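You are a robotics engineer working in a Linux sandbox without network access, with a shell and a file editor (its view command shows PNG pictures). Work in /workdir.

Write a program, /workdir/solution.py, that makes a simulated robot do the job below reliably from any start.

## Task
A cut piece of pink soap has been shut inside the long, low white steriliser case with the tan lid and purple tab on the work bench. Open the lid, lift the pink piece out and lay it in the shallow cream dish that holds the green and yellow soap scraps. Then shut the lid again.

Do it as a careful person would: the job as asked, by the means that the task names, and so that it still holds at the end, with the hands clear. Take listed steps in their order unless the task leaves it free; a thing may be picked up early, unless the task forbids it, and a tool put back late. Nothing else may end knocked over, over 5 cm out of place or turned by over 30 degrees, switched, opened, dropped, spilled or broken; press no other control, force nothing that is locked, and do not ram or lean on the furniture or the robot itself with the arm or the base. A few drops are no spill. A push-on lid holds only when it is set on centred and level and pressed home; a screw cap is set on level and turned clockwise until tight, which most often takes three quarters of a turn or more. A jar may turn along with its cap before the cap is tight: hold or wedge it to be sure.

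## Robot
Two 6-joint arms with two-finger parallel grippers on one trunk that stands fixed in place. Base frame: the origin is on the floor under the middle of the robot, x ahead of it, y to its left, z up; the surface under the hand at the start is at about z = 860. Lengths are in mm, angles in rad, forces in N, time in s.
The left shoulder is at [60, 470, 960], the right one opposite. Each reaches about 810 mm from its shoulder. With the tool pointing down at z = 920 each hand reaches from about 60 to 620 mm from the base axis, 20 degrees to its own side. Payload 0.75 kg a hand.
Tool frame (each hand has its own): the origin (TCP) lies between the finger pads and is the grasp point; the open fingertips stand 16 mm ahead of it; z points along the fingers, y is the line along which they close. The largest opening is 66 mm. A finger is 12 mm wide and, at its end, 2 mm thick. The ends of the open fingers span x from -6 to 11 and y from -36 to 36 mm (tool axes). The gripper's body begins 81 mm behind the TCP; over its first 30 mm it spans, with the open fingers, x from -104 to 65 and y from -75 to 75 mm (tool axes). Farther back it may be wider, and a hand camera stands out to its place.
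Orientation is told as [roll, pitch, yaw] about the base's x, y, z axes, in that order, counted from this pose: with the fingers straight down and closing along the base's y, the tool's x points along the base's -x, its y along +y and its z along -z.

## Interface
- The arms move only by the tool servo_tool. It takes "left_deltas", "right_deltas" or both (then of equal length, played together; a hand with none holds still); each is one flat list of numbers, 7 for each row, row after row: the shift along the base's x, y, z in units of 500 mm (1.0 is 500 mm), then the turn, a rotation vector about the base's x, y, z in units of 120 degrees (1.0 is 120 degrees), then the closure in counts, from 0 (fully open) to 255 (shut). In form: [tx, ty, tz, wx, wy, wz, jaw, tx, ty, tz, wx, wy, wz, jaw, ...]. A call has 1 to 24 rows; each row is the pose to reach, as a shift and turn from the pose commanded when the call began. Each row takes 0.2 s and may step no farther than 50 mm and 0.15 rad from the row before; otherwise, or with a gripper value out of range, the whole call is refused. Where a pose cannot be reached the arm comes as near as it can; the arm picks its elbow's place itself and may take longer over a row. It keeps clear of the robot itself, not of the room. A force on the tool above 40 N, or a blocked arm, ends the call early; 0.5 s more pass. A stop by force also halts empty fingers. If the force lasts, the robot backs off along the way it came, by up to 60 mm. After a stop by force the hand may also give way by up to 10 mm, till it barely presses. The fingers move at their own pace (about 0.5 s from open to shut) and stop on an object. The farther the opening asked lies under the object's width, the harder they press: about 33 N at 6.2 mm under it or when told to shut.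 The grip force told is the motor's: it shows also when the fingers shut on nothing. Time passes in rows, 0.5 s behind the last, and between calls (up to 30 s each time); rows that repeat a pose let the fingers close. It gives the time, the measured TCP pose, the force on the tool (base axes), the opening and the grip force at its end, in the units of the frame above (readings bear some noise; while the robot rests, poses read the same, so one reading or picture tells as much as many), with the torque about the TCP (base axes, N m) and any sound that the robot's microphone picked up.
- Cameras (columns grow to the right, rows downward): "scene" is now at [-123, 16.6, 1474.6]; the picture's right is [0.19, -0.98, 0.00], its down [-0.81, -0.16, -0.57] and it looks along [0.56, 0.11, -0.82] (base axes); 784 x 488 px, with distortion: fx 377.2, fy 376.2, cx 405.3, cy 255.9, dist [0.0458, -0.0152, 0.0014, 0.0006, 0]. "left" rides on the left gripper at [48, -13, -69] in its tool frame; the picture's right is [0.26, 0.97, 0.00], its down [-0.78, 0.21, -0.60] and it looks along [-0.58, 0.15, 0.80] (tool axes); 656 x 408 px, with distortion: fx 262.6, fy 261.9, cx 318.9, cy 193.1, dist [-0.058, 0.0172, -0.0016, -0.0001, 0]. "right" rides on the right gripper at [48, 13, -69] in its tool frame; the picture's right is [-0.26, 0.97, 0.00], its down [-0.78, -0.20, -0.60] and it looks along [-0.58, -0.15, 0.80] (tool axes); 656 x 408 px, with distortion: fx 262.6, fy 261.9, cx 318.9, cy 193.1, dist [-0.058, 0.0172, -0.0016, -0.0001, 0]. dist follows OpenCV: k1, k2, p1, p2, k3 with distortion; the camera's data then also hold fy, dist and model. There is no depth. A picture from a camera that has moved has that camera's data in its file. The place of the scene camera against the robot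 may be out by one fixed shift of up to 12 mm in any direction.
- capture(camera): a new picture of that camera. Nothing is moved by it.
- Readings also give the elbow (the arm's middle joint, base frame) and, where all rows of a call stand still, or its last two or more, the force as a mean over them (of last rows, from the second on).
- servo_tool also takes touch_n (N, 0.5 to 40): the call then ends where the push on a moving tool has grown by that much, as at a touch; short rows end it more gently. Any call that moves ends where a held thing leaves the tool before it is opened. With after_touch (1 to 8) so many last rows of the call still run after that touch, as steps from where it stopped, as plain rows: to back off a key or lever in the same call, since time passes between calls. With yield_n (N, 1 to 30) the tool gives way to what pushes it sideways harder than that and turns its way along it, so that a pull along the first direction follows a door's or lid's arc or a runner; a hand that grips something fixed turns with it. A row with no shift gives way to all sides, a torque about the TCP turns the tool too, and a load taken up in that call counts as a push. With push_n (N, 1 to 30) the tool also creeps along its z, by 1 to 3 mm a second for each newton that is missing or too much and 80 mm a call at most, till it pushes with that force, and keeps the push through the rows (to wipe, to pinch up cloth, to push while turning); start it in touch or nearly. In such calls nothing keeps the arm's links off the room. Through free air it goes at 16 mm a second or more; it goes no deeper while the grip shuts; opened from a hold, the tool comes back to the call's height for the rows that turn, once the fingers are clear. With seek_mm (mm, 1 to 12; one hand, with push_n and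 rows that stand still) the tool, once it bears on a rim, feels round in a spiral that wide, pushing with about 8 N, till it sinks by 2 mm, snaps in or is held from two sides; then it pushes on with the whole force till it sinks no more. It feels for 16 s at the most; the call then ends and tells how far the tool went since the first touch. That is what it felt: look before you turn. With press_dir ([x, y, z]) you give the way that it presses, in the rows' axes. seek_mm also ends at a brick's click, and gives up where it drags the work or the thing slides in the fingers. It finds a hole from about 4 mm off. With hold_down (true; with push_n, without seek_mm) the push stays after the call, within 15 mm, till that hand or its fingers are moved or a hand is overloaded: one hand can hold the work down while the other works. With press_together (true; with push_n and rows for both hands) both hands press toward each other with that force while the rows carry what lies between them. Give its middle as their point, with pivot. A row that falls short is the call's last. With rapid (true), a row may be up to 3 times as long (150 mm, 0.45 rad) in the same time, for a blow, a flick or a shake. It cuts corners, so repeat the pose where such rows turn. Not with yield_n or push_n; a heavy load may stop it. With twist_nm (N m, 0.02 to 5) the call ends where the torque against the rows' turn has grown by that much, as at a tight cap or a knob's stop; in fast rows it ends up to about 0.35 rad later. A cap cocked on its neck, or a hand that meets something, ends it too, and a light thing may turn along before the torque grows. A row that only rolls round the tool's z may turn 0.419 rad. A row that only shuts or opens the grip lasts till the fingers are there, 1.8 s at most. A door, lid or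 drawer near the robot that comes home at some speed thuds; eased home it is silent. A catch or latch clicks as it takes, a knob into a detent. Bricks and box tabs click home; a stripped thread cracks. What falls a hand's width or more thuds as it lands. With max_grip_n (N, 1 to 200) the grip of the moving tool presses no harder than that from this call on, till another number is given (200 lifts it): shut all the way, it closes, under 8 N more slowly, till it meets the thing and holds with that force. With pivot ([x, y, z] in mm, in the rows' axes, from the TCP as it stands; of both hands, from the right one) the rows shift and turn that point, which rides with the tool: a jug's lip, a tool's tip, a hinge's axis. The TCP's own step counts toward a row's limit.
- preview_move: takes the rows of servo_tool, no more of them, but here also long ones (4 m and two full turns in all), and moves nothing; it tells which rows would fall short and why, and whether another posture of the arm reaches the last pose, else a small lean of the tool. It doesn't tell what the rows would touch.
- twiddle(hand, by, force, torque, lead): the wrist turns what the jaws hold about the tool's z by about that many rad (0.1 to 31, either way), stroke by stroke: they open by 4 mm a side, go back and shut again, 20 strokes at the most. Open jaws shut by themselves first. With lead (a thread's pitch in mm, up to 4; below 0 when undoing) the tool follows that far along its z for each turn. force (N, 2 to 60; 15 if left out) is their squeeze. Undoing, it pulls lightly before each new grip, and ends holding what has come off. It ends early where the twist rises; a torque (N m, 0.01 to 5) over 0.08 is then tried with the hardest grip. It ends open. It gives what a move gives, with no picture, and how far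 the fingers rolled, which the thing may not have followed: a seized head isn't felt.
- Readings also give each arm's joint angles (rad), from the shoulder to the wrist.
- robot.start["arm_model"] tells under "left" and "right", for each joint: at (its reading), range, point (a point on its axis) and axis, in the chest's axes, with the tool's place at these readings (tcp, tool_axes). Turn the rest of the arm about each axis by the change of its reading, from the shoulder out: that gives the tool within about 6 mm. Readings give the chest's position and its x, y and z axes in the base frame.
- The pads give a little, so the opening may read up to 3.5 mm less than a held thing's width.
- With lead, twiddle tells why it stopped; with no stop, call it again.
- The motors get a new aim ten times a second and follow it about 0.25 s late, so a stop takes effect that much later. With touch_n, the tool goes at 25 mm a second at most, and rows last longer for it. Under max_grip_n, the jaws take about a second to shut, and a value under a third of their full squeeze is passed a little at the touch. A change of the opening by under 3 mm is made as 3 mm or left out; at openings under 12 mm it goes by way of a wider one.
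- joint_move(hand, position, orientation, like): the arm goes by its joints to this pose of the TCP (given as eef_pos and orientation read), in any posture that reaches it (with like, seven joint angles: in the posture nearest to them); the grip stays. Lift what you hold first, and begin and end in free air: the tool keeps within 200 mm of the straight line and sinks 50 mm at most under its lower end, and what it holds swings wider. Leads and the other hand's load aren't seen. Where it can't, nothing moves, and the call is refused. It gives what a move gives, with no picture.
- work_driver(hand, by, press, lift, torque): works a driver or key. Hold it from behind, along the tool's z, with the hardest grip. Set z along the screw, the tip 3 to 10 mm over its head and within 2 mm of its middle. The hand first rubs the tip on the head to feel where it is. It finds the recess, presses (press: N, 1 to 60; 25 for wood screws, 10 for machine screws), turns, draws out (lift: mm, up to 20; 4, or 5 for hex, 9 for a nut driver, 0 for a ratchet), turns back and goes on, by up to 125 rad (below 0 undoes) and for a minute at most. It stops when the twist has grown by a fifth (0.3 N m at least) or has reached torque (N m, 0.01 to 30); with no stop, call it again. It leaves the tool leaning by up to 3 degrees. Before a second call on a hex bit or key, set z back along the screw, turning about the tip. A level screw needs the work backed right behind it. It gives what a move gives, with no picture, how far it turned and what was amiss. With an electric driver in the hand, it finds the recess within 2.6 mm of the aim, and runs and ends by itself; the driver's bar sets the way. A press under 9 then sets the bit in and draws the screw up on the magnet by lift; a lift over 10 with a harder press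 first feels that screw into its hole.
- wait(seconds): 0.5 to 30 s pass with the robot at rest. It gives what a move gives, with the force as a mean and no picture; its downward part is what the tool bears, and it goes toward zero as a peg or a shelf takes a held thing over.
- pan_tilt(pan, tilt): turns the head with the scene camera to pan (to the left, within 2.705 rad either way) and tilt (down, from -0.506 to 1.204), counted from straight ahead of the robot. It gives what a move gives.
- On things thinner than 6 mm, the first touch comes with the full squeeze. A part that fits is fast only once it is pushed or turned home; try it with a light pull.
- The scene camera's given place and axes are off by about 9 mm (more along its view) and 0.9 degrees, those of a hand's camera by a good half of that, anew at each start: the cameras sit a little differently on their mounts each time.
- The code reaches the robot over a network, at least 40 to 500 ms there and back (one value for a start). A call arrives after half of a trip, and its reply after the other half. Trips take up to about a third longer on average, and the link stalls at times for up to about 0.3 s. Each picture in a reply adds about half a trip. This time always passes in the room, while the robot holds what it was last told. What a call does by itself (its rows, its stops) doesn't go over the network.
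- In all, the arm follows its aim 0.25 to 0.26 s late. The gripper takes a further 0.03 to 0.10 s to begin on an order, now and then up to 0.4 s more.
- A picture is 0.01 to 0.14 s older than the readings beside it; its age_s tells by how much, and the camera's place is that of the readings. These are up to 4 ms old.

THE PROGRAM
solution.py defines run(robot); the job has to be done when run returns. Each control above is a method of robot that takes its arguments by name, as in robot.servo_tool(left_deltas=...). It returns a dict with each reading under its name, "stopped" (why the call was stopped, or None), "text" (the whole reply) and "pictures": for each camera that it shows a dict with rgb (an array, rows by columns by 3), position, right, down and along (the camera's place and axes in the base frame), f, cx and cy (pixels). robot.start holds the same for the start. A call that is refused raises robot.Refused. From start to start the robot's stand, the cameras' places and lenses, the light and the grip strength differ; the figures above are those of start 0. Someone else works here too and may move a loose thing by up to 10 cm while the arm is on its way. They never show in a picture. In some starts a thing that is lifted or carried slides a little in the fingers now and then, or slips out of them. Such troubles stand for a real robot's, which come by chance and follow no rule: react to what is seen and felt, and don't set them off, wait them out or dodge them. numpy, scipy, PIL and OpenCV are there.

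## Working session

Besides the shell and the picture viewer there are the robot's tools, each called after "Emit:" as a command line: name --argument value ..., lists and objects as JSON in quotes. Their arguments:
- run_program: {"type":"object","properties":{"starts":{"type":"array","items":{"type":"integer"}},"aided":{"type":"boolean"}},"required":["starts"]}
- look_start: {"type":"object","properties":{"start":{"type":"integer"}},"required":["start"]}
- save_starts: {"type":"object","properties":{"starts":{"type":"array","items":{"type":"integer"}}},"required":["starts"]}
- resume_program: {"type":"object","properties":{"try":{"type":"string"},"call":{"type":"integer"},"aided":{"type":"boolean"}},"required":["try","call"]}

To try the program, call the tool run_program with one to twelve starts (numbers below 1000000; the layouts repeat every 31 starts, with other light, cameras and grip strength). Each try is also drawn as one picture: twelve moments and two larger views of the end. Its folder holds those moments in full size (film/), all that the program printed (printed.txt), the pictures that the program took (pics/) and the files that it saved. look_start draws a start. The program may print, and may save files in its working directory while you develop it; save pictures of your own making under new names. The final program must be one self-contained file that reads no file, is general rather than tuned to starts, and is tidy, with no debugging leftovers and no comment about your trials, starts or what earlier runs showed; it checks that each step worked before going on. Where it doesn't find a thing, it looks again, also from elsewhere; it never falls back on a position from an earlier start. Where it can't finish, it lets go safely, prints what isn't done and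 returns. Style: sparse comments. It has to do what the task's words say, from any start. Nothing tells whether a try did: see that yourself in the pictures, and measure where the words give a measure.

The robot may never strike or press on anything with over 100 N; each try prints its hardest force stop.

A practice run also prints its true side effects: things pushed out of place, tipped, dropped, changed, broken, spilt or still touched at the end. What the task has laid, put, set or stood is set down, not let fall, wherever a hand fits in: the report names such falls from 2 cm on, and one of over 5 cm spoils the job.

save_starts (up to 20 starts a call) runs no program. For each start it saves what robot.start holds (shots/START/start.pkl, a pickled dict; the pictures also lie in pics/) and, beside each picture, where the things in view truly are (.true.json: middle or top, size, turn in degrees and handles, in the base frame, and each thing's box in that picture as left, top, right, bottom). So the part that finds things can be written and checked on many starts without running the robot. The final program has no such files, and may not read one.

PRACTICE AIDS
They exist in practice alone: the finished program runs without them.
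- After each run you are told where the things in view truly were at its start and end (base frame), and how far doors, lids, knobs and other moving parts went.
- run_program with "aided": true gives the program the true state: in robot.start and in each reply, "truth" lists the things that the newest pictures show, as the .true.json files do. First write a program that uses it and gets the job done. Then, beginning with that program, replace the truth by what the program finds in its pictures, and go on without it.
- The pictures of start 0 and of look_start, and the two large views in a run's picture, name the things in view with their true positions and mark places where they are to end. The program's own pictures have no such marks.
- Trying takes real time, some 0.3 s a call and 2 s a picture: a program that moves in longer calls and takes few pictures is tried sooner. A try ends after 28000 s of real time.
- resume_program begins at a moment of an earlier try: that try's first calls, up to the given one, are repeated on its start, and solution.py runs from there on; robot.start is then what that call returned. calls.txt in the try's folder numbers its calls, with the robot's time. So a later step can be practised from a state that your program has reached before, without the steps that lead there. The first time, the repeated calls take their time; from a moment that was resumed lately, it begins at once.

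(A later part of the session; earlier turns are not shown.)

Emit:
run_program --starts '[7,9,10,11]' --aided true

```text
start 7: the program ran to its end; ended at 210 s after 89 calls; force stops 0; side effects: none; picture: runs/017_start7/film.png
truly, at the start (base frame, mm): uv steriliser lid middle [430.0, 50.0, 939.0], turned to -0.0 degrees (shut 0.0, open 105.0); soap scrap dish middle [370.0, -220.0, 867.0], turned 90.0 degrees; uv steriliser start button middle [357.0, -25.0, 934.0], slid to -0.0 (shut 0.0, open 3.0); uv steriliser box middle [416.0, 50.0, 897.0], turned -90.0 degrees; soap scrap middle [370.0, -220.0, 868.0], turned -93.0 degrees; soap scrap middle [367.0, -270.0, 868.0], turned -85.0 degrees; uv steriliser box cord middle [530.0, 25.0, 877.0]; rechargeable battery middle [570.0, -105.0, 870.0], turned -174.0 degrees; rechargeable battery middle [570.0, -150.0, 870.0], turned -177.0 degrees; battery tray middle [570.0, -150.0, 868.0], turned -90.0 degrees; rechargeable battery middle [570.0, -195.0, 870.0], turned -180.0 degrees; reading glasses middle [550.0, 250.0, 868.0], turned 98.0 degrees; battery middle [540.0, -305.0, 867.0], turned 95.0 degrees; baby soother middle [610.0, -15.0, 878.0], turned 110.0 degrees
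truly, at the end (base frame, mm): uv steriliser lid middle [429.0, 50.0, 939.0], turned to -0.0 degrees (shut 0.0, open 105.0); soap scrap middle [375.0, -174.0, 868.0], turned 90.0 degrees; soap scrap dish middle [370.0, -220.0, 867.0], turned 90.0 degrees; soap scrap middle [367.0, -270.0, 868.0], turned -85.0 degrees; soap scrap middle [370.0, -220.0, 868.0], turned -93.0 degrees; nine-volt battery middle [550.0, 410.0, 868.0], turned -100.0 degrees; spent battery box middle [550.0, -490.0, 882.0], turned -94.0 degrees; smoke detector test button middle [559.0, 559.0, 896.0], slid to -0.0 (shut 0.0, open 3.0); battery middle [540.0, -305.0, 867.0], turned 95.0 degrees; reading glasses middle [550.0, 250.0, 868.0], turned 98.0 degrees; smoke detector middle [588.0, 554.0, 878.0], turned -100.0 degrees; smoke detector battery flap middle [608.0, 550.0, 899.0], turned to -0.0 degrees (shut 0.0, open 110.0); bench far left top drawer middle [425.0, 520.0, 706.0], slid to 0.0 (shut 0.0, open 347.0); uv steriliser start button middle [357.0, -25.0, 934.0], slid to -0.0 (shut 0.0, open 3.0); bench inner right top drawer middle [425.0, -440.0, 706.0], slid to 0.0 (shut 0.0, open 347.0); uv steriliser box middle [416.0, 50.0, 897.0], turned -90.0 degrees
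truly, parts that move: uv steriliser lid turns from 0 (shut) to 105 (open) degrees: -0 at the start, -0 to 79.1 on the way, -0 at the end; uv steriliser start button slides from 0 (shut) to 3 (open) mm: -0 at the start, -0 to -0 on the way, -0 at the end; smoke detector test button slides from 0 (shut) to 3 (open) mm: -0 at the start, -0 to -0 on the way, -0 at the end; smoke detector battery flap turns from 0 (shut) to 110 (open) degrees: -0 at the start, -0 to -0 on the way, -0 at the end; bench inner right top drawer slides from 0 (shut) to 347 (open) mm: 0 at the start, 0 to 0 on the way, 0 at the end; bench inner left top drawer slides from 0 (shut) to 347 (open) mm: 0 at the start, 0 to 0 on the way, 0 at the end; ultrasonic cleaner start button slides from 0 (shut) to 3 (open) mm: -0 at the start, -0 to -0 on the way, -0 at the end; battery test button slides from 0 (shut) to 3 (open) mm: -0 at the start, -0 to -0 on the way, -0 at the end

start 9: the program ran to its end; ended at 219 s after 90 calls; force stops 0; side effects: none; picture: runs/017_start9/film.png
truly, at the start (base frame, mm): uv steriliser lid middle [430.0, 100.0, 939.0], turned to -0.0 degrees (shut 0.0, open 105.0); soap scrap dish middle [370.0, -170.0, 867.0], turned 90.0 degrees; uv steriliser start button middle [357.0, 25.0, 934.0], slid to -0.0 (shut 0.0, open 3.0); soap scrap middle [370.0, -170.0, 868.0], turned -93.0 degrees; uv steriliser box middle [416.0, 100.0, 897.0], turned -90.0 degrees; soap scrap middle [367.0, -220.0, 868.0], turned -85.0 degrees; uv steriliser box cord middle [530.0, 75.0, 877.0]; rechargeable battery middle [570.0, -100.0, 870.0], turned -177.0 degrees; rechargeable battery middle [570.0, -55.0, 870.0], turned -174.0 degrees; battery tray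 middle [570.0, -100.0, 868.0], turned -90.0 degrees; rechargeable battery middle [570.0, -145.0, 870.0], turned -180.0 degrees; reading glasses middle [550.0, 300.0, 868.0], turned 98.0 degrees; battery middle [540.0, -255.0, 867.0], turned 95.0 degrees; link bracelet middle [610.0, 165.0, 865.0], turned 90.0 degrees; ultrasonic cleaner start button middle [675.0, 302.0, 980.0], slid to -0.0 (shut 0.0, open 3.0); furred tap aerator middle [625.0, 230.0, 866.0], turned 90.0 degrees
truly, at the end (base frame, mm): uv steriliser lid middle [426.0, 101.0, 939.0], turned to -0.0 degrees (shut 0.0, open 105.0); soap scrap middle [374.0, -124.0, 868.0], turned 90.0 degrees; soap scrap dish middle [370.0, -170.0, 867.0], turned 90.0 degrees; soap scrap middle [367.0, -220.0, 868.0], turned -85.0 degrees; spent battery box middle [550.0, -440.0, 882.0], turned -94.0 degrees; soap scrap middle [370.0, -170.0, 868.0], turned -93.0 degrees; nine-volt battery middle [550.0, 460.0, 868.0], turned -100.0 degrees; reading glasses middle [550.0, 300.0, 868.0], turned 98.0 degrees; battery middle [540.0, -255.0, 867.0], turned 95.0 degrees; smoke detector test button middle [559.0, 609.0, 896.0], slid to -0.0 (shut 0.0, open 3.0); uv steriliser box middle [413.0, 101.0, 897.0], turned -90.0 degrees; smoke detector middle [588.0, 604.0, 878.0], turned -100.0 degrees; ultrasonic cleaner start button middle [675.0, 302.0, 980.0], slid to -0.0 (shut 0.0, open 3.0); smoke detector battery flap middle [608.0, 600.0, 899.0], turned to -0.0 degrees (shut 0.0, open 110.0); uv steriliser start button middle [354.0, 26.0, 934.0], slid to -0.0 (shut 0.0, open 3.0); bench inner right top drawer middle [425.0, -390.0, 706.0], slid to 0.0 (shut 0.0, open 347.0)
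truly, parts that move: uv steriliser lid turns from 0 (shut) to 105 (open) degrees: -0 at the start, -0 to 88.5 on the way, -0 at the end; uv steriliser start button slides from 0 (shut) to 3 (open) mm: -0 at the start, -0 to -0 on the way, -0 at the end; ultrasonic cleaner start button slides from 0 (shut) to 3 (open) mm: -0 at the start, -0 to -0 on the way, -0 at the end; smoke detector test button slides from 0 (shut) to 3 (open) mm: -0 at the start, -0 to -0 on the way, -0 at the end; smoke detector battery flap turns from 0 (shut) to 110 (open) degrees: -0 at the start, -0 to -0 on the way, -0 at the end; bench inner right top drawer slides from 0 (shut) to 347 (open) mm: 0 at the start, 0 to 0 on the way, 0 at the end; bench inner left top drawer slides from 0 (shut) to 347 (open) mm: 0 at the start, 0 to 0 on the way, 0 at the end; battery test button slides from 0 (shut) to 3 (open) mm: -0 at the start, -0 to -0 on the way, -0 at the end

start 10: the program ran to its end; ended at 230 s after 101 calls; force stops 0; side effects: none; picture: runs/017_start10/film.png
truly, at the start (base frame, mm): uv steriliser lid middle [430.0, 50.0, 939.0], turned to -0.0 degrees (shut 0.0, open 105.0); soap scrap dish middle [370.0, -220.0, 867.0], turned 90.0 degrees; uv steriliser start button middle [357.0, -25.0, 934.0], slid to -0.0 (shut 0.0, open 3.0); uv steriliser box middle [416.0, 50.0, 897.0], turned -90.0 degrees; soap scrap middle [370.0, -220.0, 868.0], turned -93.0 degrees; soap scrap middle [367.0, -270.0, 868.0], turned -85.0 degrees; uv steriliser box cord middle [530.0, 25.0, 877.0]; rechargeable battery middle [570.0, -150.0, 870.0], turned -177.0 degrees; rechargeable battery middle [570.0, -105.0, 870.0], turned -174.0 degrees; battery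 tray middle [570.0, -150.0, 868.0], turned -90.0 degrees; rechargeable battery middle [570.0, -195.0, 870.0], turned -180.0 degrees; reading glasses middle [550.0, 250.0, 868.0], turned 98.0 degrees; battery middle [540.0, -305.0, 867.0], turned 95.0 degrees
truly, at the end (base frame, mm): uv steriliser lid middle [416.0, 50.0, 939.0], turned to -0.0 degrees (shut 0.0, open 105.0); soap scrap middle [372.0, -171.0, 868.0], turned 90.0 degrees; soap scrap dish middle [370.0, -220.0, 867.0], turned 90.0 degrees; soap scrap middle [368.0, -270.0, 868.0], turned -85.0 degrees; soap scrap middle [370.0, -220.0, 868.0], turned -93.0 degrees; nine-volt battery middle [550.0, 410.0, 868.0], turned -100.0 degrees; spent battery box middle [550.0, -490.0, 882.0], turned -94.0 degrees; battery middle [540.0, -305.0, 867.0], turned 95.0 degrees; smoke detector test button middle [559.0, 559.0, 896.0], slid to -0.0 (shut 0.0, open 3.0); reading glasses middle [550.0, 250.0, 868.0], turned 98.0 degrees; smoke detector middle [588.0, 554.0, 878.0], turned -100.0 degrees; smoke detector battery flap middle [608.0, 550.0, 899.0], turned to -0.0 degrees (shut 0.0, open 110.0); bench inner right top drawer middle [425.0, -440.0, 706.0], slid to 0.0 (shut 0.0, open 347.0); uv steriliser start button middle [342.0, -23.0, 934.0], slid to -0.0 (shut 0.0, open 3.0); rechargeable battery middle [570.0, -195.0, 870.0], turned -180.0 degrees; uv steriliser box middle [403.0, 51.0, 897.0], turned -91.0 degrees
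truly, parts that move: uv steriliser lid turns from 0 (shut) to 105 (open) degrees: -0 at the start, -0 to 78.5 on the way, -0 at the end; uv steriliser start button slides from 0 (shut) to 3 (open) mm: -0 at the start, -0 to -0 on the way, -0 at the end; smoke detector test button slides from 0 (shut) to 3 (open) mm: -0 at the start, -0 to -0 on the way, -0 at the end; smoke detector battery flap turns from 0 (shut) to 110 (open) degrees: -0 at the start, -0 to -0 on the way, -0 at the end; bench inner right top drawer slides from 0 (shut) to 347 (open) mm: 0 at the start, 0 to 0 on the way, 0 at the end; bench far left top drawer slides from 0 (shut) to 347 (open) mm: 0 at the start, 0 to 0 on the way, 0 at the end; bench inner left top drawer slides from 0 (shut) to 347 (open) mm: 0 at the start, 0 to 0 on the way, 0 at the end; ultrasonic cleaner start button slides from 0 (shut) to 3 (open) mm: -0 at the start, -0 to -0 on the way, -0 at the end
While trying to shut the lid: the fingers missed the tab

start 11: the program ran to its end; ended at 196 s after 91 calls; force stops 0; side effects: none; picture: runs/017_start11/film.png
truly, at the start (base frame, mm): uv steriliser lid middle [480.0, 100.0, 939.0], turned to -0.0 degrees (shut 0.0, open 105.0); soap scrap dish middle [420.0, -170.0, 867.0], turned 90.0 degrees; uv steriliser start button middle [407.0, 25.0, 934.0], slid to -0.0 (shut 0.0, open 3.0); uv steriliser box middle [466.0, 100.0, 897.0], turned -90.0 degrees; soap scrap middle [417.0, -220.0, 868.0], turned -85.0 degrees; spent battery box middle [600.0, -440.0, 882.0], turned -94.0 degrees; uv steriliser box cord middle [580.0, 75.0, 877.0]; soap scrap middle [420.0, -170.0, 868.0], turned -93.0 degrees
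truly, at the end (base frame, mm): uv steriliser lid middle [479.0, 101.0, 939.0], turned to -0.0 degrees (shut 0.0, open 105.0); soap scrap middle [424.0, -126.0, 868.0], turned 90.0 degrees; soap scrap dish middle [420.0, -170.0, 867.0], turned 90.0 degrees; soap scrap middle [417.0, -220.0, 868.0], turned -85.0 degrees; soap scrap middle [420.0, -170.0, 868.0], turned -93.0 degrees; spent battery box middle [600.0, -440.0, 882.0], turned -94.0 degrees; nine-volt battery middle [600.0, 460.0, 868.0], turned -100.0 degrees; reading glasses middle [600.0, 300.0, 868.0], turned 98.0 degrees; uv steriliser box middle [465.0, 101.0, 897.0], turned -90.0 degrees; battery middle [590.0, -255.0, 867.0], turned 95.0 degrees; smoke detector test button middle [609.0, 609.0, 896.0], slid to -0.0 (shut 0.0, open 3.0)
truly, parts that move: uv steriliser lid turns from 0 (shut) to 105 (open) degrees: -0 at the start, -0 to 79.8 on the way, -0 at the end; uv steriliser start button slides from 0 (shut) to 3 (open) mm: -0 at the start, -0 to -0 on the way, -0 at the end; smoke detector test button slides from 0 (shut) to 3 (open) mm: -0 at the start, -0 to -0 on the way, -0 at the end; ultrasonic cleaner start button slides from 0 (shut) to 3 (open) mm: -0 at the start, -0 to -0 on the way, -0 at the end; bench inner left top drawer slides from 0 (shut) to 347 (open) mm: 0 at the start, 0 to 0 on the way, 0 at the end; bench inner left second drawer slides from 0 (shut) to 347 (open) mm: 0 at the start, 0 to 0 on the way, 0 at the end; bench inner right top drawer slides from 0 (shut) to 347 (open) mm: 0 at the start, 0 to 0 on the way, 0 at the end; battery test button slides from 0 (shut) to 3 (open) mm: -0 at the start, -0 to -0 on the way, -0 at the end
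```

```bash
cd /workdir; ls; wc -l src/*; cat runs/017_start10/printed.txt | head -50
```

```text
dev
pics
runs
shots
solution.py
src
start0
view
  130 src/a_geometry.py
  233 src/b_vision.py
  112 src/c_case.py
  120 src/d_dish.py
  228 src/e_arm.py
  517 src/f_job.py
 1340 total
While trying to shut the lid: the fingers missed the tab
```

```bash
cd /workdir; cat src/e_arm.py src/f_job.py
```

```text
# ---------------------------------------------------------------- arms

class Link:
    """The robot's controls, and the newest readings."""

    def __init__(self, robot):
        self.robot = robot
        self.state = dict(robot.start)

    def call(self, name, **arguments):
        try:
            reply = getattr(self.robot, name)(**arguments)
        except self.robot.Refused as refusal:
            raise Trouble(f"{name} was refused: {refusal}")
        self.state.update(reply)
        return reply

    def picture(self, camera):
        return View(self.call("capture", camera=camera)["pictures"][camera])


class Arm:
    """One arm. Joint angles are as read; poses are true ones, once its camera has shown the joints' offsets."""

    JOINTS = [0, 1, 3, 4, 5, 6]
    GIVE = np.array([4.4, 6.3, 3.2]) / 1e3  # rad per N m, of the first three joints
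    SAG = np.array([0, 41, 14, 27, 28, 0]) / 1e6  # rad per mm of the hand's lever
    SLACK = np.array([1.5, 2.6, 6.2, 2.7, 3.4, 2.9]) / 1e3  # how far friction keeps a joint behind its aim
    LOAD_SLACK = np.array([0, 30, 0, 0, 0, 0]) / 1e6  # more of it, per mm of lever

    def __init__(self, link, side):
        self.link, self.side = link, side
        self.sign = 1 if side == "left" else -1
        model, chest = link.state["arm_model"][side], np.array(link.state["chest position"])
        self.home, self.limits, self.axes, self.points = (
            np.array(model[key], float)[self.JOINTS] for key in ("at", "range", "axis", "point"))
        self.axes /= np.linalg.norm(self.axes, axis=1, keepdims=True)
        self.points += chest
        self.home_tool = Pose(model["tcp"] + chest, Rotation.from_matrix(np.array(model["tool_axes"]).T).as_matrix())
        self.shoulder = self.points[1]
        self.behind = np.zeros(6)
        self.offsets = np.zeros(6)
        self.calibrated = False
        self.jaw = 0
        self.mount, self.mount_share = None, -1.0
        self.prepare(View(link.state["pictures"][side]))

    def reading(self, name):
        return self.link.state[f"{self.side}_{name}"]

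    @property
    def gap(self):
        return self.reading("finger_gap")

    @property
    def read_tool(self):
        turn = Rotation.from_euler("xyz", self.reading("orientation")).as_matrix()
        return Pose(np.array(self.reading("eef_pos"), float), turn @ DOWN)

    @property
    def tool(self):
        return self.true(self.angles)

    @property
    def angles(self):
        return self.refine(self.read_tool, np.array(self.reading("joint angles"))[self.JOINTS], 2)[0]

    def forward(self, angles):
        moved, axes, points = level(0, 0, 0, 0), [], []
        for axis, point, change in zip(self.axes, self.points, angles - self.home):
            axes.append(moved.R @ axis)
            points.append(moved.out(point))
            turn = spin(axis * change)
            moved = moved @ Pose(point - turn @ point, turn)
        tool = moved @ self.home_tool
        return tool, np.r_[np.cross(axes, tool.p - points).T, 200 * np.transpose(axes)]

    def true(self, angles):
        return self.forward(angles + self.offsets)[0]

    def refine(self, pose, angles, rounds):
        for _ in range(rounds):
            tool, slope = self.forward(angles)
            miss = np.r_[pose.p - tool.p, 200 * spin_between(tool.R, pose.R)]
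            if np.abs(miss).max() < 0.02:
                break
            step = np.linalg.solve(slope.T @ slope + 4 * np.eye(6), slope.T @ miss)
            angles = angles + step / max(1.0, np.abs(step).max() / 0.5)
        return angles, np.abs(miss).max()

    def solve(self, pose, spare=0.0):
        """Joint angles for a pose, elbow up; None if it is not so many mm within reach."""
        wrist = pose.backed(200).p - self.shoulder
        if not 200 < np.linalg.norm(wrist) < 603 - spare:
            return None
        was = self.points[4] - self.shoulder
        swing = np.arctan2(wrist[1], wrist[0]) - np.arctan2(was[1], was[0])
        angles = np.array([self.home[0] + swing * self.axes[0, 2], 0.3, 1.3, 0, 1.4, 0])
        turn = self.forward(angles)[0].R.T @ pose.R
        angles[5] = -np.arctan2(turn[1, 0] - turn[0, 1], turn[0, 0] + turn[1, 1])
        angles, miss = self.refine(pose, angles, 25)
        angles -= self.offsets
        angles[5] = wrap(angles[5], 2 * np.pi)
        inside = (angles > self.limits[:, 0] + 0.06) & (angles < self.limits[:, 1] - 0.06)
        return angles if miss < 0.1 and inside.all() and angles[2] > 0.3 and angles[4] > 0.3 else None

    def softness(self, angles):
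        """How far the joints sag under their aims here, and how far friction can keep them behind."""
        lever = self.forward(angles)[1][2]
        return self.SAG * lever, self.SLACK + self.LOAD_SLACK * np.abs(lever)

    def pushed(self):
        """How far a touch keeps the joints behind: what the force at the wrist has beyond the friction."""
        tool, slope = self.forward(self.angles)
        levers = slope[:3, :3].T - np.cross(slope[3:, :3].T, tool.R[:, 2])
        lag = np.r_[self.GIVE * ([0, 0.8, 0] - levers @ self.reading("contact_force") / 1000), 0, 0, 0]
        friction = self.softness(self.angles)[1] + 0.002
        return lag - np.clip(lag, -friction, friction)

    def play(self, aims, jaw=None, **options):
        """Ask the joints for these angles in turn; a new jaw counts from the second row. True if not stopped."""
        poses = [self.forward(aims[0])[0]]
        for start, end in zip(aims, aims[1:]):
            goal = self.forward(end)[0]
            rows = 1 + int(max(apart(poses[-1], goal) / 46, turned(poses[-1], goal) / 8))
            poses += [self.forward(aim)[0] for aim in np.linspace(start, end, rows + 1)[1:]]
        for first in range(0, len(poses) - 1, 24):
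            origin, rows = poses[first], []
            for pose in poses[first + 1:first + 25]:
                rows += [*(pose.p - origin.p) / 500, *spin_between(origin.R, pose.R) / np.radians(120), self.jaw]
                self.jaw = self.jaw if jaw is None else jaw
            reply = self.link.call("servo_tool", **{f"{self.side}_deltas": list(map(float, rows))}, **options)
            sag, slack = self.softness(self.angles)
            if reply["stopped"]:
                self.behind = -sag
                return False
        self.behind = np.clip(aims[-1] - sag - self.angles, -slack, slack) + self.pushed()
        return True

    def aims(self, course):
        """What to ask of the joints along a course, so that neither sag nor friction keeps them off it."""
        last, behind = self.angles, self.behind
        aims = [last + self.softness(last)[0] + behind]
        for angles in course:
            sag, slack = self.softness(angles)
            moving = np.abs(angles - last) > 0.0006
            lead = np.where(moving, np.sign(angles - last) * slack, np.clip(behind, -slack, slack))
            if np.abs(lead - behind).max() > 0.01:
                aims.append(aims[-1] + lead - behind)
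            aims.append(angles + sag + lead)
            last, behind = np.where(moving, angles, last), lead
        return aims

    def follow(self, course):
        """True if the course was played to its end. With a nearly straight elbow friction alone may stop it."""
        for _ in range(4):
            if self.play(self.aims(course)):
                return True
            if self.angles[2] > 0.95:
                break
            nearest = np.linalg.norm(np.array(course) - self.angles, axis=1).argmin()
            course = course[nearest:][::-2][::-1]
        return False

    def course(self, poses, pace):
        course = [self.angles]
        for pose in poses:
            goal = self.solve(pose)
            if goal is None:
                raise Trouble(f"the {self.side} hand cannot reach {pose.p.round()}")
            before, after = self.forward(course[-1])[0], self.forward(goal)[0]
            length = max(np.linalg.norm(after.p - before.p), 250 * np.abs(goal - course[-1]).max())
            course += list(np.linspace(course[-1], goal, int(length / pace) + 2)[1:])
        return course[1:]

    def move(self, *poses, pace=35.0, within=np.inf):
        """Go through the poses at so many mm a row, then correct the last to within so many mm."""
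        course = self.course(poses, pace)
        course, miss = course + course[-1:], np.inf
        for _ in range(3):
            if not self.follow(course):
                raise Trouble(f"the {self.side} arm was stopped: {self.link.state['stopped']}")
            course, before, miss = course[-2:], miss, apart(self.tool, poses[-1])
            if miss <= within or miss > before - 0.5:
                break

    def work_fingers(self, jaw, rows, **options):
        """The joints are unloaded first, so that the fingers' work does not shake them on."""
        rest = self.angles + self.softness(self.angles)[0]
        self.play([rest + self.behind] + [rest] * rows, jaw, **options)

    def set_gap(self, gap):
        jaw = np.clip(255 * (1 - gap / 66), 0, 255)
        if abs(jaw - self.jaw) > 1:
            self.work_fingers(jaw, 3)

    def grip(self, force):
        for _ in range(3):
            self.work_fingers(255, 6, max_grip_n=force)
            if self.reading("finger_force") > force / 2:
                break

    def prepare(self, view):
        if self.gap > 60 and self.mount_share < 0.97:
            mount, share = calibrate_mount(view, self.read_tool, self.gap)
            if share > self.mount_share:
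                self.mount, self.mount_share = mount, share
        view.tool, view.doubt = self.tool, 0.4 if self.calibrated else 3.0
        view.eye = view.tool @ self.mount
        mask_fingers(view, self.mount, self.gap)
        return view

    def look(self):
        return self.prepare(self.link.picture(self.side))

    def calibrate(self, sightings, height):
        """Find the offsets at which a level thing at this height keeps its pose in (angles, pose in hand) pairs."""
        slope = np.linalg.inv(self.forward(sightings[0][0])[1]) * np.repeat([4, 200 * np.radians(3)], 3)

        def misses(error):
            poses = [self.forward(angles + slope @ error)[0] @ seen for angles, seen in sightings]
            places = np.array([pose.p for pose in poses])
            return np.r_[np.diff(places, axis=0).ravel() / 1.3, wrap(np.diff([pose.yaw for pose in poses]), 180) / 0.8,
                         np.degrees([pose.R[:2, 2] for pose in poses]).ravel() / 1.8, (places[0, 2] - height) / 3, error]

        self.offsets = slope @ least_squares(misses, np.zeros(6), loss="cauchy", f_scale=3).x
        self.calibrated = True


# ---------------------------------------------------------------- the job

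BODY = np.r_[lattice(np.linspace(-30, 65, 8), np.linspace(-75, 75, 9), (-81, -96, -111)),
             lattice(np.linspace(-104, -40, 6), (-28, 0, 28), (-81, -96, -111)),
             lattice((33, 48, 63), (-28, 0, 28), (-58, -70))]
TAB_SPOT = np.array([-37.0, 0.0, 23.0])  # where the tab is pinched, in the lid's frame
TAB_PAD = np.array([0.0, 0.0, 9.7])  # the same point in the tool frame
FINGER_END = np.array([3.7, 0.0, 15.3])
TAB_TILT = 35.0
MOST_BEND = 112.0  # lid angle plus hand tilt at which the fingers still clear the lid's edge
RELEASE = 9.0


def fingers(gap):
    return np.concatenate([finger(side, gap + 3, back, 0.42) for side in (-1, 1) for back in range(6, 73, 6)])


def hand(gap):
    return np.r_[BODY, fingers(gap)]


def tab_grasp(case, tilt=None, spot=TAB_SPOT, pad=TAB_PAD):
    axes = reaching(case.pose.yaw, min(TAB_TILT, MOST_BEND - case.lid) if tilt is None else tilt)
    return Pose(case.lid_pose.out(spot) - axes @ pad, axes)


def off_tab(grasp, distance):
    return grasp @ level(0.15 * distance, 0, -distance, 0)


def raised(grasp, height):
    """The fingertips straight above a grasp, with the hand leaning back from the open lid."""
    axes = grasp.R @ about("y", min(height / 5, 10))
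    return Pose(grasp.out(FINGER_END) + [0, 0, height] - axes @ FINGER_END, axes)


class Job:
    def __init__(self, robot):
        self.link = Link(robot)
        self.arms = [Arm(self.link, side) for side in HANDS]
        self.case = self.dish = self.soap = None
        self.held = None  # the soap's pose in the tool frame while it is carried
        self.active = None
        self.scene_shift = np.zeros(3)

    # ---- moving among the things

    def room(self, points):
        """Each point's distance from the case, its lid, the dish's rim and the scraps."""
        distances = [np.full(points.shape[:-1], 100.0)]
        if self.case:
            local, lid = self.case.pose.into(points), self.case.lid_pose.into(points)
            distances += [np.maximum(box_distance(local, [0, 0, -37], [*CASE_HALF, 37]),
                                     -box_distance(local[..., :2], WELL_MIDDLE[:2], WELL_HALF)),
                          box_distance(lid, [16, 0, 9.5], [58, 113.5, 9]),
                          box_distance(lid, [-37, 0, 19], [5, 20, 10])]
        if self.dish:
            local = self.dish.pose.into(points)
            distances.append(np.maximum(box_distance(local, [0, 0, 0], [*DISH_HALF, DISH_RIM]),
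                                        -box_distance(local[..., :2], 0, DISH_HALF - 4)))
            distances += [box_distance(scrap.into(local), [0, 0, SOAP_HALF[2]], SOAP_HALF)
                          for scrap in self.dish.scraps.values()]
        return np.min(distances, 0)

    def in_well(self, point):
        return self.case.lid > 30 and box_distance(self.case.pose.into(point)[:2], WELL_MIDDLE[:2], WELL_HALF) < 0

    def support(self, point):
        """The height of what lies under this point."""
        if self.in_well(point):
            return self.case.pose.p[2] + WELL_MIDDLE[2]
        if box_distance(self.case.pose.into(point)[:2], 0, CASE_HALF) < 0:
            return self.case.pose.p[2]
        return self.dish.pose.p[2] + DISH_FLOOR if self.dish.holds(point) else BENCH

    def nearest(self, point):
        return min(self.arms, key=lambda arm: np.linalg.norm(arm.shoulder - point))

    def travel(self, arm, goal, pace=35.0, within=np.inf):
        """Go to the goal by the lowest way that is clear."""
        shape = hand(arm.gap)
        if self.held:
            shape = np.r_[shape, self.held.out(BAR[::4])]
        ends = [arm.tool, goal]
        need = min(18.0, *(self.room(end.out(shape)).min() - 2 for end in ends))
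        best = (-np.inf, None)
        for height, along_tool in product(BENCH + np.array([0, 55, 115, 160, 230, 280]), (True, False)):
            route = [end.backed((height - end.p[2]) / -end.R[2, 2]) if along_tool
                     else end.shifted([0, 0, height - end.p[2]]) for end in ends if end.p[2] < height] + [goal]
            if all(arm.solve(pose) is not None for pose in route):
                tools = [arm.true(angles) for angles in arm.course(route, 12)]
                sag = min(min(end.p[2] for end in ends) - 5, BENCH + 45) - min(tool.p[2] for tool in tools)
< truncated lines 323-436 >
...            thing.pose = found.pose
                sightings.append((arm.angles, arm.mount @ view.eye.inverse() @ found.pose @ level(*thing.LANDMARK, 0)))
        if len(sightings) >= 3:
            arm.calibrate(sightings, thing.HEIGHT)

    def survey(self):
        """Look down on the case with the hand that works it, and give that picture."""
        for station in ((35, 0, 165, 35), (35, 0, 165, 35), (0, 0, 165, 35), (0, 0, 165, 45), (-40, 0, 165, 45)):
            arm, before = self.nearest(self.case.pose.p), self.case.pose
            fresh = not any(other.calibrated for other in self.arms)
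            if not arm.calibrated:
                self.calibrate(arm, self.case)
            view, case = self.sight(arm, self.case, station) if arm.calibrated else (None, None)
            if case and fresh and apart(case.pose, before) < 35:
                self.scene_shift = case.pose.p - before.p
                self.dish.pose = self.dish.pose.shifted(self.scene_shift)
            if case and case.lid is not None:
                near, self.case = apart(case.pose, self.case.pose) < 40, Case(case.pose, case.lid if case.lid > 6 else 0.0)
                if near:
                    return view
            else:
                self.find_things()
        raise Trouble("the hand's camera does not show the case")

    def hover(self, arm, point):
        """A picture of this place from above, or None if it is out of reach."""
        for height, heading, tilt in product((140, 200, 250), (0, 45, -45), (10, 25, 40)):
            view = self.look_from(arm, Pose(np.r_[point[:2], BENCH + height], reaching(heading, tilt)))
            if view:
                return view
        return None

    def inspect_dish(self, arm):
        for station in ((-20, -30, 150, 10), (-60, -60, 140, 30), (-60, 0, 200, 25)):
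            if not arm.calibrated:
                self.calibrate(arm, self.dish)
            _, dish = self.sight(arm, self.dish, station)
            if dish:
                self.dish = dish
                return
            dish = find_dish(self.scene())
            if dish:
                self.dish = dish
            elif not self.held:
                self.find_things()
        raise Trouble("the hand's camera does not show the dish")

    def soaps(self, view, near, radius):
        """Pink patches around a place, each once, at the height of what they would lie on."""
        found = []
        for z in {self.case.pose.p[2], self.case.pose.p[2] + WELL_MIDDLE[2], self.dish.pose.p[2] + DISH_FLOOR, BENCH}:
            for bar in pink_bars(view, z):
                fresh = all(apart(bar, other) > 5 for other in found)
                if fresh and self.support(bar.p) == z and apart(bar, near) < radius:
                    found.append(bar)
        return sorted(found, key=lambda bar: apart(bar, near))

    def see_soap(self, view, near):
        fits = [fit_bar(view, "pink", bar, 5.0) for bar in self.soaps(view, near, 160) + [level(*near.p, near.yaw)]]
        fits = [(bar, fit) for bar, fit in fits if fit.share() > 0.7 and fit.matched[0] > 25 and abs(bar.p[2] - self.support(bar.p)) < 16]
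        if fits:
            self.soap = max(fits, key=lambda f: f[1].share())[0]
        return bool(fits)

    def soap_places(self):
        yield self.soap
        yield from self.soaps(next(self.overviews()), self.soap, 250)[:2]
        yield self.case.pose @ level(*WELL_MIDDLE, 0)
        for shift in ((-70, 0, 0), (0, -90, 0), (0, 90, 0), (70, 0, 0)):
            yield self.soap.shifted(shift)

    def find_soap(self):
        for place in self.soap_places():
            if box_distance(self.case.pose.into(place.p)[:2], 0, CASE_HALF) < 0:
                view = self.survey()
                if self.case.lid < 76:
                    self.open_lid()
                    view = self.survey()
            else:
                arm = self.nearest(self.dish.pose.p)
                if np.linalg.norm((place.p - arm.shoulder)[:2]) > 590:
                    arm = self.nearest(place.p)
                elif not arm.calibrated:
                    self.inspect_dish(arm)
                view = self.hover(arm, place.p)
            if view and self.see_soap(view, place):
                return view
        raise Trouble("the pink soap is not to be seen")

    # ---- the lid

    def widest(self, arm):
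        for angle in range(92, 70, -1):
            grasp = tab_grasp(Case(self.case.pose, angle))
            if all(arm.solve(pose, 6) is not None for pose in (grasp, off_tab(grasp, 30))):
                return float(angle)
        raise Trouble("the open lid would be out of reach")

    def take_tab(self, arm):
        for _ in range(3):
            self.travel(arm, off_tab(tab_grasp(self.case), 30), pace=25, within=5)
            before, case = tab_grasp(self.case), track_tab(arm.look(), self.case)
            if not case:
                raise Trouble("the tab is not where it was")
            self.case = Case(case.pose, case.lid if case.lid > 6 else 0.0)
            if apart(before, tab_grasp(self.case)) < 8:
                break
        grasp = tab_grasp(self.case)
        arm.move(off_tab(grasp, 12), grasp, pace=11, within=2.5)
        arm.grip(12)
        if abs(arm.gap - TAB_WIDTH) > 4:
            raise Trouble("the fingers missed the tab")

    def swing_lid(self, opening):
        arm = self.active
        self.widest(arm)
        self.take_tab(arm)
        behind_pads = arm.gap < TAB_WIDTH - 1.5
        pivot = self.case.lid_pose.out(TAB_SPOT) if behind_pads else arm.tool.out(TAB_PAD)
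        spot, pad = self.case.lid_pose.into(pivot), arm.tool.into(pivot)
        start, goal = self.case.lid, self.widest(arm) if opening else -1.5
        tilts = np.minimum(TAB_TILT, MOST_BEND - np.array([start, goal]))
        shares = [(0, 0.25, 4), (0.25, 0.55, 4), (0.55, 0.88, 4), (0.88, 1, 2 if opening else 0.7)]
        for first, last, step in shares:
            poses = [tab_grasp(Case(self.case.pose, start + share * (goal - start)), np.interp(share, (0, 1), tilts), spot, pad)
                     for share in np.linspace(first, last, 2 + int((last - first) * abs(goal - start) / step))[1:]]
            arm.move(*poses, pace=14)
        self.case.lid = max(goal, 0.0)
        arm.set_gap(66)
        arm.move(off_tab(poses[-1], 30), pace=10)

    def lid_is(self, least, most):
        self.survey()
        return least <= self.case.lid <= most

    def open_lid(self):
        self.insist("open the lid", lambda: self.lid_is(76, 120), lambda: self.swing_lid(True), 4)

    def shut_lid(self):
        self.insist("shut the lid", lambda: self.lid_is(0, 0), lambda: self.swing_lid(False), 4)

    # ---- the soap

    def soap_grasp(self, arm):
        """The grasp that leaves the hand most room, and the width that it closes on."""
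        options = []
        for turn, skew, tilt, along in product((0, 180, 90, 270), (0, -12, 12, -25, 25), (6, 10, 14, 20, 28, 0), range(-16, 17, 2)):
            width = 2 * SOAP_HALF[0 if turn % 180 else 1]
            if turn % 180 and (abs(along) > 4 or abs(skew) > 12):
                continue
            heading = self.soap.yaw + turn + skew
            end = (self.soap @ level(0, 0, 0, turn)).out([along, 0, 1.5 + tilt / 11])
            cost = abs(tilt - 10) / 6 + abs(along) / 5 + abs(skew) / 2 + abs(wrap(heading)) / 45 + (width > 40) * 6
            options.append((cost, Pose(end - reaching(heading, tilt) @ FINGER_END, reaching(heading, tilt)), width))
        best = (-np.inf, None)
        for cost, grasp, width in sorted(options, key=lambda option: option[0]):
            if 33 - cost < best[0]:
                break
            body, tips = (self.room(grasp.out(shape)).min() for shape in (BODY, fingers(width + 16)))
            worth = 2 * min(tips, 9) + 0.25 * min(tips, 16) + 1.5 * min(body, 4) + 0.25 * min(body, 20) - cost
            if min(body, tips) > -1 and worth > best[0]:
                if all(arm.solve(pose, 5) is not None for pose in (grasp, raised(grasp, 50))):
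                    best = (worth, (grasp, width))
        if not best[1]:
            raise Trouble(f"the {arm.side} hand has no room to take the soap")
        return best[1]

    def take_soap(self, arm):
        grasp, width = self.soap_grasp(arm)
        arm.set_gap(width + 20)
        in_well = self.in_well(self.soap.p)
        for _ in range(3):
            self.travel(arm, raised(grasp, 50), pace=25, within=6)
            view, before = arm.look(), self.soap
            if not self.see_soap(view, self.soap):
                raise Trouble("the soap is not where it was")
            if in_well and apart(before, self.soap) < 25:
                self.case = track_well(view, Case(self.case.pose.shifted(self.soap.p - before.p), self.case.lid))
            before, (grasp, width) = grasp, self.soap_grasp(arm)
            if apart(before, grasp) < 16 and turned(before, grasp) < 14:
                break
        arm.set_gap(width + 20)
        arm.move(raised(grasp, 35), raised(grasp, 20), raised(grasp, 8), grasp, pace=8, within=2.5)
        arm.grip(12)
        if abs(arm.gap - width) > 5:
            raise Trouble("the fingers missed the soap")
        turn = 90 * round(wrap(grasp.yaw - self.soap.yaw) / 90)
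        self.held = arm.tool.inverse() @ level(*self.soap.p, arm.tool.yaw - turn + (180 if abs(turn) == 180 else 0))
        self.held.p[1] = 0
        arm.move(*(raised(arm.tool, height) for height in ((12, 30, 50, 72) if in_well else (12, 25))), pace=9)

    def best_spot(self, arm, spots, liking):
        """Of these poses for the soap, the tool pose in reach that leaves most room; or None."""
        shape = np.r_[fingers(arm.gap + RELEASE), self.held.out(BAR[::4])]
        options = []
        for spot, like in zip(spots, liking):
            tool = spot @ self.held.inverse()
            tips = self.room(tool.out(shape)).min()
            body = self.room(tool.out(BODY)).min() if tips > 0 else 0
            if body > 6:
                options.append((min(tips, 30) + min(body, 20) + like, tool))
        for _, tool in sorted(options, key=lambda option: -option[0]):
            if all(arm.solve(pose, 8) is not None for pose in (tool, tool.shifted([0, 0, 40]))):
                return tool
        return None

    def dish_spot(self, arm):
        spots = [self.dish.pose @ level(x, y, DISH_FLOOR, yaw)
                 for x, y, yaw in product(range(-60, 61, 2), (-3, 0, 3), (0, 90, 180, 270))]
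        now = (arm.tool @ self.held).yaw
        return self.best_spot(arm, spots, [-abs(wrap(spot.yaw - now)) / 20 for spot in spots])

    def bench_spot(self, arm):
        """A place on the bare bench that the other hand reaches as well."""
        view, other = self.scene(), self.nearest(self.dish.pose.p)
        xs, ys = np.arange(100, 620, 5.0), np.arange(-400, 400, 5.0)
        points = lattice(xs, ys, [BENCH])
        room = np.minimum(box_distance(self.case.pose.into(points)[:, :2], 0, CASE_HALF),
                          box_distance(self.dish.pose.into(points)[:, :2], 0, DISH_HALF))
        usual = np.median(view.tints(points[(room > 15) & (room < 90)]), 0)
        bare = room > 0
        for depth in (0, 30):  # the second level takes off the bench top's front face
            tints = view.tints(points - [0, 0, depth])
            strength = tints @ usual / (usual @ usual)
            bare &= (strength > 0.6) & (tints @ usual > 0.97 * np.linalg.norm(tints, axis=1) * np.linalg.norm(usual))
        free = 5 * ndimage.distance_transform_edt(np.pad(bare.reshape(len(xs), -1), 1))[1:-1, 1:-1].ravel()
        farthest = np.max([np.linalg.norm((points - a.shoulder)[:, :2], axis=1) for a in (arm, other)], 0)
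        liking = np.minimum(free, 65) - np.maximum(farthest - 530, 0) / 2 - np.linalg.norm(points - arm.tool.p, axis=1) / 20
        chosen = [i for i in np.argsort(-liking)[:120] if free[i] > 30 and farthest[i] < 600]
        return self.best_spot(arm, [level(*points[i], 0) for i in chosen], liking[chosen])

    def release(self, arm, pose):
        lowest = (pose @ self.held).out(BAR)[:, 2].min()
        pose = pose.shifted([0, 0, (pose @ self.held).p[2] - lowest + 0.5])
        arm.move(pose.shifted([0, 0, 18]), pose, pace=7, within=3)
        self.soap, self.held = arm.tool @ self.held, None
        arm.set_gap(arm.gap + RELEASE)
        arm.move(arm.tool.shifted([0, 0, 35]), pace=9)

    def lay_in_dish(self, arm):
        for _ in range(5):
            before = self.dish_spot(arm)
            if not before:
                raise Trouble("there is no room in the dish within reach")
            self.travel(arm, before.shifted([0, 0, 40]), pace=22, within=3)
            dish = track_dish(self.look_past_soap(arm), self.dish)
            if not dish:
                self.inspect_dish(arm)
                continue
            self.dish = dish
            spot = self.dish_spot(arm)
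            if spot and apart(before, spot) < 10:
                return self.release(arm, spot)
        raise Trouble("the dish does not keep its place")

    def lay_on_bench(self, arm):
        spot = self.bench_spot(arm)
        if not spot:
            raise Trouble("there is no bare place where both hands reach")
        self.travel(arm, spot.shifted([0, 0, 30]), pace=22)
        self.look_past_soap(arm)
        self.release(arm, spot)

    def carry_soap(self):
        """Take the soap to the dish or, if this hand doesn't reach there, to where the other one gets it."""
        arm = self.active
        self.take_soap(arm)
        try:
            if arm is self.nearest(self.dish.pose.p):
                self.lay_in_dish(arm)
            else:
                self.lay_on_bench(arm)
        finally:
            if self.held:
                self.soap = arm.tool @ self.held

    def soap_is_in_dish(self):
        view = self.find_soap()
        if apart(self.soap, self.dish.pose) > 130:
            return False
        self.dish = track_dish(view, self.dish) or self.dish
        corners = self.soap.out(BAR)
        return all(self.dish.holds(corner, 1) for corner in corners)

    def move_soap(self):
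        self.soap = self.case.pose @ level(*WELL_MIDDLE, 0)
        self.insist("lay the pink soap in the dish", self.soap_is_in_dish, self.carry_soap, 10)

    def prepare(self):
        for arm in self.arms:
            self.park(arm)
        self.find_things()


def run(robot):
    job = Job(robot)
    steps = {"open the lid": job.open_lid, "lay the pink soap in the dish": job.move_soap, "shut the lid": job.shut_lid}
    try:
        job.prepare()
        for name in list(steps):
            steps[name]()
            del steps[name]
    except Trouble as trouble:
        print(f"Giving up: {trouble}. Not done: {'; '.join(steps)}.")
    try:
        if steps:
            job.back_off()
        job.use(None)
    except Trouble as trouble:
        print(f"The hand could not be drawn clear: {trouble}")
```

```bash
cd /workdir; sed -n 88,215p src/f_job.py
```

```text
        best = (-np.inf, None)
        for height, along_tool in product(BENCH + np.array([0, 55, 115, 160, 230, 280]), (True, False)):
            route = [end.backed((height - end.p[2]) / -end.R[2, 2]) if along_tool
                     else end.shifted([0, 0, height - end.p[2]]) for end in ends if end.p[2] < height] + [goal]
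            if all(arm.solve(pose) is not None for pose in route):
                tools = [arm.true(angles) for angles in arm.course(route, 12)]
                sag = min(min(end.p[2] for end in ends) - 5, BENCH + 45) - min(tool.p[2] for tool in tools)
                room = min(self.room(tool.out(shape)).min() for tool in tools) if sag < 0 else -sag
                best = max(best, (room, route), key=lambda option: option[0])
                if room >= need:
                    break
        if best[0] < min(need, 3.0):
            raise Trouble(f"the {arm.side} hand has no clear way to {goal.p.round()}")
        arm.move(*best[1], pace=pace, within=within)

    def park(self, arm):
        self.travel(arm, Pose(np.array([280, arm.sign * 420, BENCH + 260]), reaching(arm.sign * 40, 0)), pace=44)
        if not self.held:
            arm.set_gap(66)

    def use(self, arm):
        if self.active not in (None, arm):
            self.park(self.active)
        self.active = arm

    def back_off(self):
        """Put down what is held, open the fingers and draw them back."""
        arm = self.active
        if arm is None:
            return
        if self.held and arm.gap > 8:
            self.put_down(arm)
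        self.held = None
        arm.set_gap(max(arm.gap + RELEASE, 50) if arm.gap > 8 else 40)
        for distance in (45, 25, 10):
            if arm.solve(arm.tool.backed(distance)) is not None:
                arm.follow(arm.course([arm.tool.backed(distance)], 12))
                break

    def put_down(self, arm):
        soap = arm.tool @ self.held
        pose = arm.tool.shifted([0, 0, self.support(soap.p) + 1 - soap.out(BAR)[:, 2].min()])
        if arm.solve(pose) is not None:
            arm.follow(arm.course([pose], 10))
        self.soap = arm.tool @ self.held

    def insist(self, what, done, step, tries):
        """Repeat a step until it is seen to have worked."""
        for left in range(tries, -1, -1):
            try:
                if done():
                    return
                if left:
                    step()
            except Trouble as trouble:
                print(f"While trying to {what}: {trouble}")
                self.back_off()
        raise Trouble(f"could not {what}")

    # ---- looking

    def scene(self):
        view = self.link.picture("scene")
        view.eye = view.eye.shifted(self.scene_shift)
        return view

    def overviews(self):
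        """Pictures of the bench: from the head, turned several ways, then from the hands."""
        self.use(None)
        yield self.scene()
        for pan, tilt in ((0.3, 0.85), (-0.3, 0.85), (0.0, 0.95)):
            self.link.call("pan_tilt", pan=pan, tilt=tilt)
            yield self.scene()
        for arm, x in product(self.arms, (330, 430)):
            self.use(arm)
            self.travel(arm, Pose(np.array([x, arm.sign * 110, BENCH + 260]), reaching(0, 25)))
            yield arm.look()

    def find_things(self):
        case = dish = None
        for view in self.overviews():
            case = case or find_case(copy(view))
            dish = dish or find_dish(view)
            if case and dish:
                break
        if not case or not dish:
            raise Trouble(f"the {'dish' if case else 'case'} is not to be seen")
        if case.lid is None:
            case.lid = self.case.lid if self.case else 0.0
        self.case, self.dish = case, dish

    def look_from(self, arm, pose):
        """A picture from this pose of the hand, or None if there is no getting there."""
        if arm.solve(pose, 6) is None or self.room(pose.out(hand(66))).min() < 20:
            return None
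        self.use(arm)
        if apart(arm.tool, pose) > 15 or turned(arm.tool, pose) > 4.5:
            self.travel(arm, pose)
        if not self.held:
            arm.set_gap(66)
        return self.look_past_soap(arm)

    def look_past_soap(self, arm):
        view = arm.look()
        if self.held:
            self.held = track_held(view, self.held) or self.held
            view.hide((arm.tool @ self.held).out(BAR))
        return view

    def sight(self, arm, thing, station):
        """The picture from a station (offset and tilt) by a thing, and the thing as it shows there."""
        *offset, tilt = station
        view = self.look_from(arm, Pose(thing.pose.p + about("z", thing.heading) @ offset, reaching(thing.heading, tilt)))
        return view, view and thing.find(view)

    def calibrate(self, arm, thing):
        sightings = []
        for station in thing.STATIONS:
            view, found = self.sight(arm, thing, station)
            if found:
                thing.pose = found.pose
                sightings.append((arm.angles, arm.mount @ view.eye.inverse() @ found.pose @ level(*thing.LANDMARK, 0)))
        if len(sightings) >= 3:
            arm.calibrate(sightings, thing.HEIGHT)

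    def survey(self):
        """Look down on the case with the hand that works it, and give that picture."""
        for station in ((35, 0, 165, 35), (35, 0, 165, 35), (0, 0, 165, 35), (0, 0, 165, 45), (-40, 0, 165, 45)):
```

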